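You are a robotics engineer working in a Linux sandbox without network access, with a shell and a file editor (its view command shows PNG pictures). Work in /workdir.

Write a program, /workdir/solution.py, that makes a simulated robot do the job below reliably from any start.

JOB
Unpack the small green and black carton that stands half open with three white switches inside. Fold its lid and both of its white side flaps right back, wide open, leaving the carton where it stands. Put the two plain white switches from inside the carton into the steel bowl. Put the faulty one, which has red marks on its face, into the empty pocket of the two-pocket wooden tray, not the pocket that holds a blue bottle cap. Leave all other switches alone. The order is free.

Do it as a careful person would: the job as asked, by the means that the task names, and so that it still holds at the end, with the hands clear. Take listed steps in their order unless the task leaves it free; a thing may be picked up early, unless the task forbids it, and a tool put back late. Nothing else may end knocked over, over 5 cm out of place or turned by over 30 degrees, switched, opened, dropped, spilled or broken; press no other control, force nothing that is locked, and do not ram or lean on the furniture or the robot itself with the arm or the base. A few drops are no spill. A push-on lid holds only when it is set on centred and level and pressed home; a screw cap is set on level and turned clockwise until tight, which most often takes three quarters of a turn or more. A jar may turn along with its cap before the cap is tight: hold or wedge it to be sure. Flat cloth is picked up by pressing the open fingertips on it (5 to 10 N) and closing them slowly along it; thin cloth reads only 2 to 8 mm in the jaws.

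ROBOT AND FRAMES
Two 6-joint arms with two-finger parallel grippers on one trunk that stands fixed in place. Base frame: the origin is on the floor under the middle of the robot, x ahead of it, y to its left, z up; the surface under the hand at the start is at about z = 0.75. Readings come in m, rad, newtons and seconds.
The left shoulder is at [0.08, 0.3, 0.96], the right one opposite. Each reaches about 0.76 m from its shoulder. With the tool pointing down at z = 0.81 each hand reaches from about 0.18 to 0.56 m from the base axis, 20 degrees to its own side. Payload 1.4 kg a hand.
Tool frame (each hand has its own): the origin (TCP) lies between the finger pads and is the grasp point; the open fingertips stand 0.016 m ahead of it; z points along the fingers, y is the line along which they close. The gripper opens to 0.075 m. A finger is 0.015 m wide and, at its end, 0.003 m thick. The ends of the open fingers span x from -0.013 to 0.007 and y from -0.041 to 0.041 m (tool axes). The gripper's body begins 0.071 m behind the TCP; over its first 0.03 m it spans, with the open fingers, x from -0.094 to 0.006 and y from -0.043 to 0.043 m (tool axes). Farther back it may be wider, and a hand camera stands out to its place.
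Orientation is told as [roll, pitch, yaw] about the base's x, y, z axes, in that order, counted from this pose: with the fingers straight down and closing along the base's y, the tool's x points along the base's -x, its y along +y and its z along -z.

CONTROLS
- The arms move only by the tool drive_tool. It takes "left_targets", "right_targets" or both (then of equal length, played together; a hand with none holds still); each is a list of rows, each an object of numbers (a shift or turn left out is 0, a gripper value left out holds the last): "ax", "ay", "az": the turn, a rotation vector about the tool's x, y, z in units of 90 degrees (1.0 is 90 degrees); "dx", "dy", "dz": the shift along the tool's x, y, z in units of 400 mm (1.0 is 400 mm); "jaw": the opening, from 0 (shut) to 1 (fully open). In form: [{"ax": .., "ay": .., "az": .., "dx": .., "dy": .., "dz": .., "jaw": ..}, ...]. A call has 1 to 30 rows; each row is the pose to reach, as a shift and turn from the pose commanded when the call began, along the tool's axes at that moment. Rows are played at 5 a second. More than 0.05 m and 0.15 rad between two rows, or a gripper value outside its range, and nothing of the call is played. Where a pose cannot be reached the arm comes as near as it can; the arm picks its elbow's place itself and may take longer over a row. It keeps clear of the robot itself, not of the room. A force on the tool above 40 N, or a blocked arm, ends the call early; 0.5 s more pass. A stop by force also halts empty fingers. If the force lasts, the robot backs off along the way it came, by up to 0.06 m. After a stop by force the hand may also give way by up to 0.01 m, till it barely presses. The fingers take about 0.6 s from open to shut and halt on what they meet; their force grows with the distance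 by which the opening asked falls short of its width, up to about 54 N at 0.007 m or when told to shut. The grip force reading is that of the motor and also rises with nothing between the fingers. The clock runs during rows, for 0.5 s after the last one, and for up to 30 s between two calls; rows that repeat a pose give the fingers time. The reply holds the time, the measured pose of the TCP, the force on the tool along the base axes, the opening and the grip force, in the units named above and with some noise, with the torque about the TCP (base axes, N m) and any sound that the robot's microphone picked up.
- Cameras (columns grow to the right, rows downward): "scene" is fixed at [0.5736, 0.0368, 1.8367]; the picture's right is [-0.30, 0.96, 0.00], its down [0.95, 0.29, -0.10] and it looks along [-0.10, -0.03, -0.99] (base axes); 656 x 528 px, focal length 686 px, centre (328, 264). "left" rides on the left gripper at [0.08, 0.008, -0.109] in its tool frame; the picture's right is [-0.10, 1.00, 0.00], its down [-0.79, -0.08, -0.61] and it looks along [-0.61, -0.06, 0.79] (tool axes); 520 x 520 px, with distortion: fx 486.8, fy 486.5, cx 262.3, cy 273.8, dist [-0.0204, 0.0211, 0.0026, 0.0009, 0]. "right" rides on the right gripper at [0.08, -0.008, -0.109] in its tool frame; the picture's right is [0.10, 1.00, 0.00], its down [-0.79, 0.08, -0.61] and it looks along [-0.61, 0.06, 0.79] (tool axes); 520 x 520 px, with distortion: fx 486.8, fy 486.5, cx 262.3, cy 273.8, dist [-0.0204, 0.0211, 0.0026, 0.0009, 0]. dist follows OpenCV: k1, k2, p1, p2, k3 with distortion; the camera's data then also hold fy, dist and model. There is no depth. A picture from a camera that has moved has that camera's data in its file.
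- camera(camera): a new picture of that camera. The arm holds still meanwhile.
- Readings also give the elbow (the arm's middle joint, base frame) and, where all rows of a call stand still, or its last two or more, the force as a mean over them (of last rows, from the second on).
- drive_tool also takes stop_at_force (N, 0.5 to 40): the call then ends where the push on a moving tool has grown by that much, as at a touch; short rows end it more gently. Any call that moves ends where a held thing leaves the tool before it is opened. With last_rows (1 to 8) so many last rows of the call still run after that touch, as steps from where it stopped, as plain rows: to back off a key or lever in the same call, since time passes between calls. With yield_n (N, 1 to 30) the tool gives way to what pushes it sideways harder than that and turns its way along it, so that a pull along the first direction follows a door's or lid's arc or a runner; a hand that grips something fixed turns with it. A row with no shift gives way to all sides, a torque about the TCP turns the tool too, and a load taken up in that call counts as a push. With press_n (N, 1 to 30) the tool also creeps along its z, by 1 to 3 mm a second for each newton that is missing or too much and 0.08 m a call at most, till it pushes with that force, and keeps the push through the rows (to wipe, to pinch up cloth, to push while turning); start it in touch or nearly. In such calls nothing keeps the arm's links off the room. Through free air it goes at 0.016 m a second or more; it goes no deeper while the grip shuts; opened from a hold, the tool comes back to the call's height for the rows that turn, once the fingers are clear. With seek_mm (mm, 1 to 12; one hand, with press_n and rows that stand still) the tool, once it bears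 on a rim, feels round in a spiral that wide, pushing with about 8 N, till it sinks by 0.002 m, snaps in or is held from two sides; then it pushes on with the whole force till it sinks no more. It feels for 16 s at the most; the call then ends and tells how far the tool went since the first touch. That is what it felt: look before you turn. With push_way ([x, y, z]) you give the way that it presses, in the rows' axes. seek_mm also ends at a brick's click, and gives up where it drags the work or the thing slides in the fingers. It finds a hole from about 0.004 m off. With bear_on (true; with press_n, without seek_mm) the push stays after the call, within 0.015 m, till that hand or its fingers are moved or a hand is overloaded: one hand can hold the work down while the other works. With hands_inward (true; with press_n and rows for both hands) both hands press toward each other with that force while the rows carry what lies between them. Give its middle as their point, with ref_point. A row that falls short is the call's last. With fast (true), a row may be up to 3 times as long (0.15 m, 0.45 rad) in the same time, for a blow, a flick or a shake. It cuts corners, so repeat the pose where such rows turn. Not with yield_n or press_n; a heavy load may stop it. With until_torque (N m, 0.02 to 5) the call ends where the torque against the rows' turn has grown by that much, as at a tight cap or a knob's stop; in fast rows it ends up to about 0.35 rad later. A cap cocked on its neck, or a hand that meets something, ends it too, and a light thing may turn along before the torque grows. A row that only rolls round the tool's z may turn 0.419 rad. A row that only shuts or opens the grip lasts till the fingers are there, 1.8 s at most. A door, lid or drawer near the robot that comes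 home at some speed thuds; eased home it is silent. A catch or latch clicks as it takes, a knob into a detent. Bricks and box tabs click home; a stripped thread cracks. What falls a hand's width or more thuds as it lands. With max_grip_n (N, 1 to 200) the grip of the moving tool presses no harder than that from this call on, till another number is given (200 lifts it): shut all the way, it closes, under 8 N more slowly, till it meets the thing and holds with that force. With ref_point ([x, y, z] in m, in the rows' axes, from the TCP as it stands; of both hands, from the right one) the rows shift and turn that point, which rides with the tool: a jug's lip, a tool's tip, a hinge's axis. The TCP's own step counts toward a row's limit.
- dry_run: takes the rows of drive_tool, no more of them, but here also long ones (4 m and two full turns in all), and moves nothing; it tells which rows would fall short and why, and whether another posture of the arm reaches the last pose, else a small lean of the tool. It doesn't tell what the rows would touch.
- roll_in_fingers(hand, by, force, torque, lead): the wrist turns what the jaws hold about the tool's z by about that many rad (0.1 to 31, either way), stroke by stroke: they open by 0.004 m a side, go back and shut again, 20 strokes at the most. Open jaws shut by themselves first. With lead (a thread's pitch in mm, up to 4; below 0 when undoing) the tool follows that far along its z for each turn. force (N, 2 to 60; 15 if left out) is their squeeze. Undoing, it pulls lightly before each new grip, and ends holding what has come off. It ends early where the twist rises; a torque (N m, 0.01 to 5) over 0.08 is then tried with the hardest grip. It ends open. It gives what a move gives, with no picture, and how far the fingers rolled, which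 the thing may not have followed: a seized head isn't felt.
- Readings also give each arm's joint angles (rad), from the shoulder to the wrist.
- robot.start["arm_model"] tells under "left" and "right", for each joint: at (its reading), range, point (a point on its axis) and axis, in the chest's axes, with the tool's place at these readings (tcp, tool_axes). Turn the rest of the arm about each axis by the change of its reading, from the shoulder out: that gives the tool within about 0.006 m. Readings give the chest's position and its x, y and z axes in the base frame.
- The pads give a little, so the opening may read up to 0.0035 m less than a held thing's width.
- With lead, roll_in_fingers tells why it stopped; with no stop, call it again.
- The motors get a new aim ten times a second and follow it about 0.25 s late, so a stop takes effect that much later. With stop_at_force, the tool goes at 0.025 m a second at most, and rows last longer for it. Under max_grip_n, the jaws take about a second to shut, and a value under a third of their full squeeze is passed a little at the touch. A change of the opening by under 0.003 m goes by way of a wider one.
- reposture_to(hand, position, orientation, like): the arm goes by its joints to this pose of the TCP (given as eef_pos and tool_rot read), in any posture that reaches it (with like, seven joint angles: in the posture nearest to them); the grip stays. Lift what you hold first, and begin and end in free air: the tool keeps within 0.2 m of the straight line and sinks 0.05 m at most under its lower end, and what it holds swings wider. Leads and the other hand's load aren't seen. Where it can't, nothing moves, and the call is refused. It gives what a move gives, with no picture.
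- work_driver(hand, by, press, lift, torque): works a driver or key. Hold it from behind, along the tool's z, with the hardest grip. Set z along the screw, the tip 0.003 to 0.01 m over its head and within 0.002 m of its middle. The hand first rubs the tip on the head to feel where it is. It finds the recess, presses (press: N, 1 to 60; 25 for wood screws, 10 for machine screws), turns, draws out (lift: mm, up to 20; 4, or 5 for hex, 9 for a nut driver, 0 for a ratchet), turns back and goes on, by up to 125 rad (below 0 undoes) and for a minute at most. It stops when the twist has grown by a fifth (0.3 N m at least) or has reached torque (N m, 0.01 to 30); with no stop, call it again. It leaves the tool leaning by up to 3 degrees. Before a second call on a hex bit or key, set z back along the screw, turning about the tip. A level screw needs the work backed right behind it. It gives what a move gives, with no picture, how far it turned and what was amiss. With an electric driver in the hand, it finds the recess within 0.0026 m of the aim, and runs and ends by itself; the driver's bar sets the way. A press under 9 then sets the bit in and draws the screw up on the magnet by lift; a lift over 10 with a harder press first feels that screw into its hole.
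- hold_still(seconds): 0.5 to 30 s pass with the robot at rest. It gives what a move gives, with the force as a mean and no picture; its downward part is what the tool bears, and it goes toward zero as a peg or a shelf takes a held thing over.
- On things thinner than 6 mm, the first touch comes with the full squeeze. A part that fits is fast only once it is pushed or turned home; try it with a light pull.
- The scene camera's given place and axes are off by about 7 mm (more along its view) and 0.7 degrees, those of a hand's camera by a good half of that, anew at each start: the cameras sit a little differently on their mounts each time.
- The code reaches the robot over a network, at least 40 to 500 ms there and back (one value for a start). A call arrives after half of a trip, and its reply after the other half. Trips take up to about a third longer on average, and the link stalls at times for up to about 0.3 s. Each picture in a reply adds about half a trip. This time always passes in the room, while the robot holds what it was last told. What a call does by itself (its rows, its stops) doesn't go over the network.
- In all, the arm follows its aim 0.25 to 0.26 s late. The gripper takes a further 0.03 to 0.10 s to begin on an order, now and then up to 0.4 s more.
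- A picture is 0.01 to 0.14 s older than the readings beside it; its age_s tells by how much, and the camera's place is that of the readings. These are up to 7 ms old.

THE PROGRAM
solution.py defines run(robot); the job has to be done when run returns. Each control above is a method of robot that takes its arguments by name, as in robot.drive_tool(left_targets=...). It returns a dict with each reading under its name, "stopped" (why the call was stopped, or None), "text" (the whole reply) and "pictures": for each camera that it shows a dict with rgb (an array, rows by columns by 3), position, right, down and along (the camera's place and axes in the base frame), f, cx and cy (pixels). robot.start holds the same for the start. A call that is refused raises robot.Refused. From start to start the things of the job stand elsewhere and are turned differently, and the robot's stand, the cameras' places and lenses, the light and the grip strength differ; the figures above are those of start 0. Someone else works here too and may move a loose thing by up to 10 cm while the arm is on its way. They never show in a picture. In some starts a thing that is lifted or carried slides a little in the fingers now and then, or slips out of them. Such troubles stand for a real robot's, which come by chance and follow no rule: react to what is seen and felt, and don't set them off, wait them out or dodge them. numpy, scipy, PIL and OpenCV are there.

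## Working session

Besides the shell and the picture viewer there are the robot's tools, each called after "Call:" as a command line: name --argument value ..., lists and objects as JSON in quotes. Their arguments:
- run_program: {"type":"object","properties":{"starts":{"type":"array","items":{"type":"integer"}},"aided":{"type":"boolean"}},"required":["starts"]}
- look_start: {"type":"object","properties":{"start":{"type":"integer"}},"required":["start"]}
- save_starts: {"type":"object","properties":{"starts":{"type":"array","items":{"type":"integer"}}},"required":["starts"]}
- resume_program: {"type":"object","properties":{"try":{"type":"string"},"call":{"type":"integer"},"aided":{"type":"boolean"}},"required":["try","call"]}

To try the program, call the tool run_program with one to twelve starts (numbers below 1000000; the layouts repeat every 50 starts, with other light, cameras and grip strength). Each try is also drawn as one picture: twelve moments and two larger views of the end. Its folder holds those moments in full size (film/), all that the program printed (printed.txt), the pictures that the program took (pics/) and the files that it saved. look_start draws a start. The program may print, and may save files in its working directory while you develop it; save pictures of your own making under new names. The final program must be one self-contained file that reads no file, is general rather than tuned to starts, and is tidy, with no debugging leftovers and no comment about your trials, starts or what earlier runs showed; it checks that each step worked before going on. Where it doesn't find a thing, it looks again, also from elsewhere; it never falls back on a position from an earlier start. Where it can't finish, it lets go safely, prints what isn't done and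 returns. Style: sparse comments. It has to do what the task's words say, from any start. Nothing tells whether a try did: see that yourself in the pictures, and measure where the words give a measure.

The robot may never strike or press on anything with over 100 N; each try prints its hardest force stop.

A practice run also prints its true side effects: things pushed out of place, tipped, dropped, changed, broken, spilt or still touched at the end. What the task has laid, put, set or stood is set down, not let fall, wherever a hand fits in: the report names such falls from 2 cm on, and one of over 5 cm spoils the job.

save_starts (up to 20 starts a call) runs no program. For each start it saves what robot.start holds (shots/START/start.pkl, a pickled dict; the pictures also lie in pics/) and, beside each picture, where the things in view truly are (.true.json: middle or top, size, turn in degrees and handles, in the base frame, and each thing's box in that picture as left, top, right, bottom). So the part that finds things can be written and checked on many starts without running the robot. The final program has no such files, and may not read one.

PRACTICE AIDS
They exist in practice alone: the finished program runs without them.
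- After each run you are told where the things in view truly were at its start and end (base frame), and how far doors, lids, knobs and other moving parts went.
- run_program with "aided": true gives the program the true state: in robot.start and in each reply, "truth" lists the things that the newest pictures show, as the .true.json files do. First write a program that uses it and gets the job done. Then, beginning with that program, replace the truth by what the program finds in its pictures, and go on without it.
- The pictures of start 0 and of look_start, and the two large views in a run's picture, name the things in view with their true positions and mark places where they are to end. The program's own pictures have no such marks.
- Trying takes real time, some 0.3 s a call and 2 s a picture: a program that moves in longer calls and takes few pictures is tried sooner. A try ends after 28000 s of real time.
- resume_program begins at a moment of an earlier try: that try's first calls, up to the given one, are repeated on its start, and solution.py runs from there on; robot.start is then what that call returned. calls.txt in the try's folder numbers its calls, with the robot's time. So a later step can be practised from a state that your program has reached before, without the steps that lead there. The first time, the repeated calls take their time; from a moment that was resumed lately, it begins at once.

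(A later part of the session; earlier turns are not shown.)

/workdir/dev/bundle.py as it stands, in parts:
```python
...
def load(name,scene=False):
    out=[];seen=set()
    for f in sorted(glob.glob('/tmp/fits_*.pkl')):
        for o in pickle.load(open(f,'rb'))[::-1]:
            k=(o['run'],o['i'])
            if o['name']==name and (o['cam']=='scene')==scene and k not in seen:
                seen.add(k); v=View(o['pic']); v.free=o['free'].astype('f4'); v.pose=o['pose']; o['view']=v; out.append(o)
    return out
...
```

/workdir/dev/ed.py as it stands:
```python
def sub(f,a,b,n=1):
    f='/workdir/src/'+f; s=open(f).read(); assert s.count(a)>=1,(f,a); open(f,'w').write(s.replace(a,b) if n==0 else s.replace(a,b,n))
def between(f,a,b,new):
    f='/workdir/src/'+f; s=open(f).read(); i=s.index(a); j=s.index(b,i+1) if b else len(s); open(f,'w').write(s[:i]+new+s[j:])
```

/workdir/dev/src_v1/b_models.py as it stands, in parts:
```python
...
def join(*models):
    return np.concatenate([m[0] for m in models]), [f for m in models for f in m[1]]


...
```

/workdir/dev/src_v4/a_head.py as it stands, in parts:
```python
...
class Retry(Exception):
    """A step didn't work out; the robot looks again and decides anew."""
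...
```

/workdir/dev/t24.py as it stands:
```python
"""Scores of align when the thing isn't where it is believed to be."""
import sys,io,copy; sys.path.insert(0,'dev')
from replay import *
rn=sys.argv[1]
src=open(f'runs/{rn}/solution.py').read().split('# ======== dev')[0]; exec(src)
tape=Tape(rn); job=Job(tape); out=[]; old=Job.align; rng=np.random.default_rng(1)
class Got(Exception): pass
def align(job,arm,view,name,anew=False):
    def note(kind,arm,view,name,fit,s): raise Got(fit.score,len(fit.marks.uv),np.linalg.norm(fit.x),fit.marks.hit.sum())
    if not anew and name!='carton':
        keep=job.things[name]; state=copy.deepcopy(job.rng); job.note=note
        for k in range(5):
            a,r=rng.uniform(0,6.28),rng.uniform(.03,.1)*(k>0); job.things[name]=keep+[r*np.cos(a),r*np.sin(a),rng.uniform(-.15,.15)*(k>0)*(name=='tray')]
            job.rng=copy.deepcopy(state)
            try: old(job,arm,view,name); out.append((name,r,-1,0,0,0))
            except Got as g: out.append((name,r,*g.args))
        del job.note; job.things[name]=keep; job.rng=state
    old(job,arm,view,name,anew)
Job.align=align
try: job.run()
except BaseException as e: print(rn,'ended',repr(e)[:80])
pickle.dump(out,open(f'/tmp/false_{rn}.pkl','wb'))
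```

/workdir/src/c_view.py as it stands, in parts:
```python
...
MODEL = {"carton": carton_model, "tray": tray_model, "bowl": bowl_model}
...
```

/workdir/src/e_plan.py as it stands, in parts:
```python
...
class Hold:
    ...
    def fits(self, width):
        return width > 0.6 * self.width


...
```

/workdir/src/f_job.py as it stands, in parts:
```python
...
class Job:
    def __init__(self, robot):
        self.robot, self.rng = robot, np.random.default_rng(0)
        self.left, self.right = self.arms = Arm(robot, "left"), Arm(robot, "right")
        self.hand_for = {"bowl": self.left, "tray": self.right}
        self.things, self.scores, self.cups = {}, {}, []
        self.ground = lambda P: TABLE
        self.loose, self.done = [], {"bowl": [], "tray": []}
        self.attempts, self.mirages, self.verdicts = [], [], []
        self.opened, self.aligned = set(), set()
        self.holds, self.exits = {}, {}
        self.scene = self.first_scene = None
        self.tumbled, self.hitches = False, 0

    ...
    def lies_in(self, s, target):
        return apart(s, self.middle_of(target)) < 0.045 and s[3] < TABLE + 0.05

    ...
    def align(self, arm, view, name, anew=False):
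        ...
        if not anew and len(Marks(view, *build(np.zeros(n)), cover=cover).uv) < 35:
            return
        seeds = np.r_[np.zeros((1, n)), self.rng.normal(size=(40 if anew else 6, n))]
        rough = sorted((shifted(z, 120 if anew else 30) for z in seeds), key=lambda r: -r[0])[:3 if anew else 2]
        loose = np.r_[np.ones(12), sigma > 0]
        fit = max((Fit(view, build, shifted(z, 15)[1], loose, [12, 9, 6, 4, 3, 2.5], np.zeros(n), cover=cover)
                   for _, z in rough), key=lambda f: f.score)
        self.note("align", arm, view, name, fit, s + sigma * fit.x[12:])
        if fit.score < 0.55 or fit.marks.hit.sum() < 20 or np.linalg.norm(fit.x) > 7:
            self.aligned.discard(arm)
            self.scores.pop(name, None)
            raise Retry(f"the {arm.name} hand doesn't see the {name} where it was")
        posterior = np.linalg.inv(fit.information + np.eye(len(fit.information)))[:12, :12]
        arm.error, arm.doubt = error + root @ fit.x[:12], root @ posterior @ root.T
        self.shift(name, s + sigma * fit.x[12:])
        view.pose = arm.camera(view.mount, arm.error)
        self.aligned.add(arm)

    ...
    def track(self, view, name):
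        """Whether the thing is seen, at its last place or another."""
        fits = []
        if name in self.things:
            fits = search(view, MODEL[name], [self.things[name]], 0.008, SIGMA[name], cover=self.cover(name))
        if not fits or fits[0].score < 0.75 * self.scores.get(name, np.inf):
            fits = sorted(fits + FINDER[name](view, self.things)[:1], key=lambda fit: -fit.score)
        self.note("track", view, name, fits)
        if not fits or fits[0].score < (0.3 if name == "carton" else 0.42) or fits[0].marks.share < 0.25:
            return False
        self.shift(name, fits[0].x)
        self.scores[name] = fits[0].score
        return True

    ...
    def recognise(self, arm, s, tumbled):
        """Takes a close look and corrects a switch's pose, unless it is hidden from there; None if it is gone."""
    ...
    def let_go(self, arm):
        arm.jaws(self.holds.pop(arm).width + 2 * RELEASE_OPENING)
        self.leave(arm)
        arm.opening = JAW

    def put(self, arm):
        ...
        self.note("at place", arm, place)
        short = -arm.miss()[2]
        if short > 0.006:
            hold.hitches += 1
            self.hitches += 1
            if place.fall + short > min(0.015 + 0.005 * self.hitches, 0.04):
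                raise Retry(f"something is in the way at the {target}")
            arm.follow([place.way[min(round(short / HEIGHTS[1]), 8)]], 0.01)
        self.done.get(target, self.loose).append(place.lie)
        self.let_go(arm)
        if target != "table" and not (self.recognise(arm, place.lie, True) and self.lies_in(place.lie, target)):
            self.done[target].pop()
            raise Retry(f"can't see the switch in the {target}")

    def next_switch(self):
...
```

```bash
cd /workdir && python3 - <<'E'
import sys; sys.path.insert(0,'dev')
from ed import *
sub('f_job.py','''        if fit.score < 0.55 or fit.marks.hit.sum() < 20 or np.linalg.norm(fit.x) > 7:
            self.aligned.discard(arm)
            self.scores.pop(name, None)
''','''        # A miss is followed by a new search of the scene, so a poorer match will do after it.
        if fit.score < max(0.53 - 0.06 * self.misses[name], 0.35) or fit.marks.hit.sum() < 17 or np.linalg.norm(fit.x) > 7:
            self.aligned.discard(arm)
            self.misses[name] += 1
''')
sub('f_job.py','''        if not fits or fits[0].score < 0.75 * self.scores.get(name, np.inf):''','''        if not fits or self.misses[name] or fits[0].score < 0.75 * self.scores[name]:''')
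sub('f_job.py','''        self.things, self.scores, self.cups = {}, {}, []
''','''        self.things, self.scores, self.cups = {}, {}, []
        self.misses = dict.fromkeys(MODEL, 0)
''')
sub('f_job.py','''        self.done.get(target, self.loose).append(place.lie)
        self.let_go(arm)
        if target != "table" and not (self.recognise(arm, place.lie, True) and self.lies_in(place.lie, target)):
            self.done[target].pop()
            raise Retry(f"can't see the switch in the {target}")
''','''        self.loose.append(place.lie)
        self.let_go(arm)
        if target != "table":
            if not (self.recognise(arm, place.lie, True) and self.lies_in(place.lie, target)):
                raise Retry(f"can't see the switch in the {target}")
            self.done[target].append(self.loose.pop())
''')
E
python3 dev/t24.py 028_start5056 >/dev/null 2>&1 & cd /workdir; python3 - <<'E'
import pickle,glob,numpy as np
for f in sorted(glob.glob('/tmp/false_*.pkl')):
    R=[r for r in pickle.load(open(f,'rb')) if r[0]=='bowl']
    print(f[-13:-4],[ ''.join('s' if r[2]<0 else 'X' if r[2]>.53 and r[4]<7 and r[5]>17 else '.' for r in R[i+1:i+5]) for i in range(0,len(R),5)])
E
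```

```text
start5003 ['s...', '....', '....', '....', '....', '..s.', '...s', '....', '....', '....']
start5024 ['....', '....', '....', '.s.s', '....', '....', '...s', '....', '....', '....']
start5033 ['....', '....', '....', '...s', '....', '....', 'ss.s', '....', 'X.s.', '....']
start5056 ['....', '....', 'X...', 'ssss', '....', '....', '...s', 'X...', 'ssss', '....']
start5075 ['....', '....', '....', '.s.s', '....', '....', '...s', '....', '....', '....']
start5079 ['....', '....', '....', 'XXXs', '....', '....', '.sss', '....', 'XXXX', '....']
```

```bash
cd /workdir; ls; wc -l src/*.py; cat dev/build.sh dev/final.sh
```

```text
__pycache__
dev
pics
runs
shots
solution.py
src
start0
view
   71 src/a_head.py
  164 src/b_models.py
  319 src/c_view.py
  161 src/d_arm.py
  242 src/e_plan.py
  534 src/f_job.py
 1491 total
#!/bin/bash
# build.sh [tail]: concatenates src parts (+ optional dev tail) into solution.py
cd /workdir
cat src/[a-z]_*.py $1 > solution.py
python3 -m py_compile solution.py && wc -l solution.py
#!/bin/bash
# final.sh: builds the clean solution.py (development hooks stripped)
cd /workdir
cat src/[a-z]_*.py | python3 -c "
import sys,re
s=sys.stdin.read()
s=re.sub(r'    def note\(self, \*what\):\n        pass\n\n','',s)
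s=''.join(l for l in s.splitlines(True) if not re.match(r'\s*(self\.note\(|plan\.info =)',l))
open('solution.py','w').write(s.rstrip()+'\n')"
python3 -m py_compile solution.py && wc -l solution.py && ! grep -nE "note|\.info\b" solution.py
```

```bash
cd /workdir; cat src/a_head.py src/b_models.py
```

```text
"""Opens the carton wide, then sorts its switches into the steel bowl and the wooden tray."""
import contextlib
import itertools

import cv2
import numpy as np
from scipy.spatial.transform import Rotation

TABLE = 0.75
UP = np.array([0.0, 0.0, 1.0])
DOWN_POSE = np.diag([-1.0, 1.0, -1.0])
JAW = 0.075
rad = np.radians


class Retry(Exception):
    """A step didn't work out; the robot looks again and decides anew."""


def rot(v):
    v = np.asarray(v, float)
    return Rotation.from_rotvec(v.reshape(-1, 3)).as_matrix().reshape(v.shape + (3,))


def rvec(R):
    return Rotation.from_matrix(R).as_rotvec()


def about(axis, angle):
    return rot(np.multiply.outer(angle, np.eye(3)[axis]))


def facing(heading, tilt, roll=0.0):
    return about(2, heading) @ about(1, -tilt) @ DOWN_POSE @ about(2, roll)


def turned(R, v):
    return (R @ np.asarray(v)[..., None])[..., 0]


def square(M):
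    u, _, v = np.linalg.svd(np.array(M, float))
    return u @ v


def grid(*axes):
    return np.array(list(itertools.product(*axes)), float).T


def span(a, b, n):
    return np.linspace(np.array(a, float), np.array(b, float), n)


def apart(a, b):
    return np.hypot(a[0] - b[0], a[1] - b[1])


def frame(s):
    return np.array([s[0], s[1], TABLE]), about(2, s[2])


def world(s, P):
    t, R = frame(s)
    return np.asarray(P) @ R.T + t


def local(s, P):
    t, R = frame(s)
    return (np.asarray(P) - t) @ R


# ---------------------------------------------------------------- shapes

LID, LEFT_FLAP, RIGHT_FLAP = 3, 4, 5
LEAF_NAME = {LID: "lid", LEFT_FLAP: "left flap", RIGHT_FLAP: "right flap"}
LEAF_OPEN = {LID: rad(170), LEFT_FLAP: rad(175), RIGHT_FLAP: rad(175)}
HALF_OPEN = rad([86, 65, 65])
BOWL_WALL = [(0.0, 0.007), (0.039, 0.007), (0.047, 0.021), (0.0585, 0.046)]
CUP_WALL = [(0.03, 0.0), (0.032, 0.075), (0.0, 0.075)]
POCKET = 0.0435
# Half length, half width, bottom and top of a switch's parts.
PLATE, BODY, ROCKER = (0.029, 0.0135, 0.0055, 0.0085), (0.02, 0.011, -0.0085, 0.0055), (0.0125, 0.0075, 0.0085, 0.0115)
# The height of a switch's middle and its bank when it lies face up, face down or on a side.
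POSES = [(0.0085, 0.0), (0.0115, np.pi), (0.012, rad(80)), (0.012, rad(-80))]


def line(a, b, bright=(0, 0, 0)):
    """An edge, with the direction in which its brighter side lies (zero if unknown)."""
    return [np.array([a, b, bright], float)]


def outline(points, bright=0):
    mid = np.mean(points, axis=0)
    return [np.array([points[i - 1], points[i], bright * (mid - points[i])]) for i in range(len(points))]


def rect(hx, hy, z, x=0.0):
    return np.array([(x - hx, -hy, z), (x + hx, -hy, z), (x + hx, hy, z), (x - hx, hy, z)])


def ring(r, z, n=32):
    a = np.arange(n) * 2 * np.pi / n
    return np.c_[r * np.cos(a), r * np.sin(a), np.full(n, z)]


def walls(hx, hy, top, x=0.0, low=0.0):
    lo, hi = rect(hx, hy, low, x), rect(hx, hy, top, x)
    return [np.array([lo[i - 1], lo[i], hi[i], hi[i - 1]]) for i in range(4)]


def placed(t, R, edges, faces=()):
    edges = np.array(edges) @ R.T
    edges[:, :2] += t
    return edges, [f @ R.T + t for f in faces]


def leaf_point(leaf, angle, r, along, inward=0.0):
    """A point of the lid or a flap in the carton's frame, r from its hinge."""
    out = -r * np.cos(angle) - inward * np.sin(angle)
    up = r * np.sin(angle) - inward * np.cos(angle)
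    out, up, along = np.broadcast_arrays(out, up, along)
    if leaf == LID:
        return np.stack([0.062 + out, along, 0.066 + up], -1)
    return np.stack([along, (0.099 + out) * (1 if leaf == LEFT_FLAP else -1), 0.063 + up], -1)


def leaf_faces(leaf, angle):
    if leaf == LID:
        wide, far = np.array([-1, -1, 1, 1]), np.array([0, 1, 1, 0])
        return [leaf_point(leaf, angle, 0.124 * far, 0.0996 * wide, 0.0004 + 0.0008 * far),
                leaf_point(leaf, angle, 0.12, 0.0937 * wide, 0.001 + 0.021 * far)]
    return [leaf_point(leaf, angle, np.array([-0.0005, 0.0688, 0.0688, -0.0005]), np.array([-0.06, -0.028, 0.0567, 0.06]))]


def carton_model(s):
    """s holds x, y, yaw and the angles of the leaves; the lid is hinged towards +x."""
    leaves = [f for leaf in LEAF_NAME for f in leaf_faces(leaf, s[leaf])]
    edges = line((-0.0626, -0.1, 0.0638), (-0.0626, 0.1, 0.0638), (1, 0, 0))
    edges += line((-0.0603, -0.098, 0.0638), (-0.0603, 0.098, 0.0638), (-1, 0, 0))
    edges += line((-0.0626, -0.0238, 0.064), (-0.0626, -0.0159, 0.002), (0, 1, 0))
    edges += outline(rect(0.0625, 0.1, 0.0))
    for corner in rect(0.0625, 0.1, 0.0)[[0, 3]]:
        edges += line(corner, corner + 0.063 * UP)
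    for face in leaves:
        edges += outline(face)
    return placed(*frame(s), edges, leaves + walls(0.0615, 0.099, 0.064) + [rect(0.0625, 0.1, 0.003)])


def tray_walls(lower=0.0):
    return walls(0.0906, 0.0472, 0.0542 - lower) + walls(0, 0.0472, 0.051 - lower, -0.004)[:1]


def tray_model(s):
    """The empty pocket lies towards +x."""
    edges = outline(rect(0.0945, 0.0512, 0.0542), 1)
    for rim, divider in ((0.0542, 0.051), (0.0056, 0.0056)):
        edges += outline(rect(0.0866, 0.0432, rim), -1) + outline(rect(0.004, 0.0432, divider, -0.004), 1)[::2]
    return placed(*frame(s), edges, tray_walls())


def bowl_model(s):
    rim, foot = ring(0.0595, 0.0445, 12), ring(0.045, 0.01, 12)
    return placed(*frame(s), outline(ring(0.06, 0.046)), [np.array([foot[i - 1], foot[i], rim[i], rim[i - 1]]) for i in range(12)])


def cup_model(s):
    return placed(*frame(s), outline(ring(0.0315, 0.075, 20)))


def switch_frame(s):
    """s holds x, y, yaw, z, pitch and bank."""
    return np.array([s[0], s[1], s[3]]), about(2, s[2]) @ about(1, s[4]) @ about(0, s[5])


def face_up(s):
    return switch_frame(s)[1][2, 2] > 0.7


def switch_model(s):
    """The outlines of those faces that look upward."""
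    p, R = switch_frame(s)
    if R[2, 2] > 0.7:
        return placed(p, R, outline(rect(*PLATE[:2], PLATE[3]), 1) + outline(rect(*ROCKER[:2], ROCKER[3]), 1))
    plate, body = (walls(x, y, high, low=low) for x, y, low, high in (PLATE, BODY))
    if R[2, 2] < -0.7:
        edges = outline(rect(*PLATE[:3]), 1) + outline(rect(*BODY[:3]), 1)
    else:
        side = 3 if R[2, 1] > 0 else 1
        edges = outline(plate[side], 1) + outline(body[side], 1)[:3]
    return placed(p, R, edges, body + [rect(*PLATE[:2], 0.007)])


def switch_points():
    rims = [rect(*PLATE[:2], 0.007), rect(*BODY[:3]), rect(*ROCKER[:2], ROCKER[3])]
    return np.concatenate([span(rim[i - 1], rim[i], n + 1)[1:] for rim in rims for i, n in enumerate([3, 5, 3, 5])])


def finger_model(width):
    edges = []
    for s in (1, -1):
        back = [(0.0064, s * (width / 2 + t), z) for t, z in ((0.0028, 0.0155), (0.0074, -0.0108), (0.0229, -0.0475))]
        edges += line(back[0], back[1], (0, s, 0)) + line(back[1], back[2], (0, s, 0))
        edges += line((-0.006, s * width / 2, 0.0155), (-0.029, s * width / 2, -0.0195))
    return np.array(edges), []


def finger_section(z):
    """A finger's thickness and the x of its back at z in the tool's frame."""
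    return (np.interp(-z, [-0.016, 0.011, 0.048, 0.056], [0.003, 0.0075, 0.023, 0.028]),
            np.interp(-z, [-0.016, 0.02, 0.038, 0.056], [-0.005, -0.029, -0.05, -0.09]))


def finger_balls(width):
    z = np.linspace(0.016, -0.056, 16)
    thick, back = finger_section(z)
    return np.concatenate([np.c_[x + 0 * z, s * (width / 2 + t + 0 * z), z, 0 * z] for s in (1, -1)
                           for x, t in ((0.007, 0), (0.007, thick), (back, thick / 2), (back / 2, thick))])


def finger_distance(P, width):
    x, y, z = np.moveaxis(P, -1, 0)
    (thick, back), out = finger_section(z), np.abs(y) - width / 2
    return np.maximum.reduce([out - thick, -out, x - 0.007, 0.8 * (back - x), z - 0.016, -0.056 - z])


def body_balls(width):
    """The gripper's body, the wrist and the camera on its rod, as x, y, z, radius in the tool's frame."""
    half = max(width / 2 + 0.02, 0.036)
    balls = [(x, y, z, 0.009) for x in np.linspace(-0.086, -0.002, 6) for y in np.linspace(-half, half, 6)
             for z in (-0.066, -0.082)]
    balls += [(-0.044, 0, z, 0.031) for z in (-0.11, -0.135, -0.16, -0.19)] + [(-0.044, 0, -0.24, 0.045)]
    balls += [(x, 0, -0.122, 0.01) for x in np.linspace(-0.005, 0.07, 7)] + [(0.088, 0, -0.12, 0.024)]
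    return np.array(balls)
```

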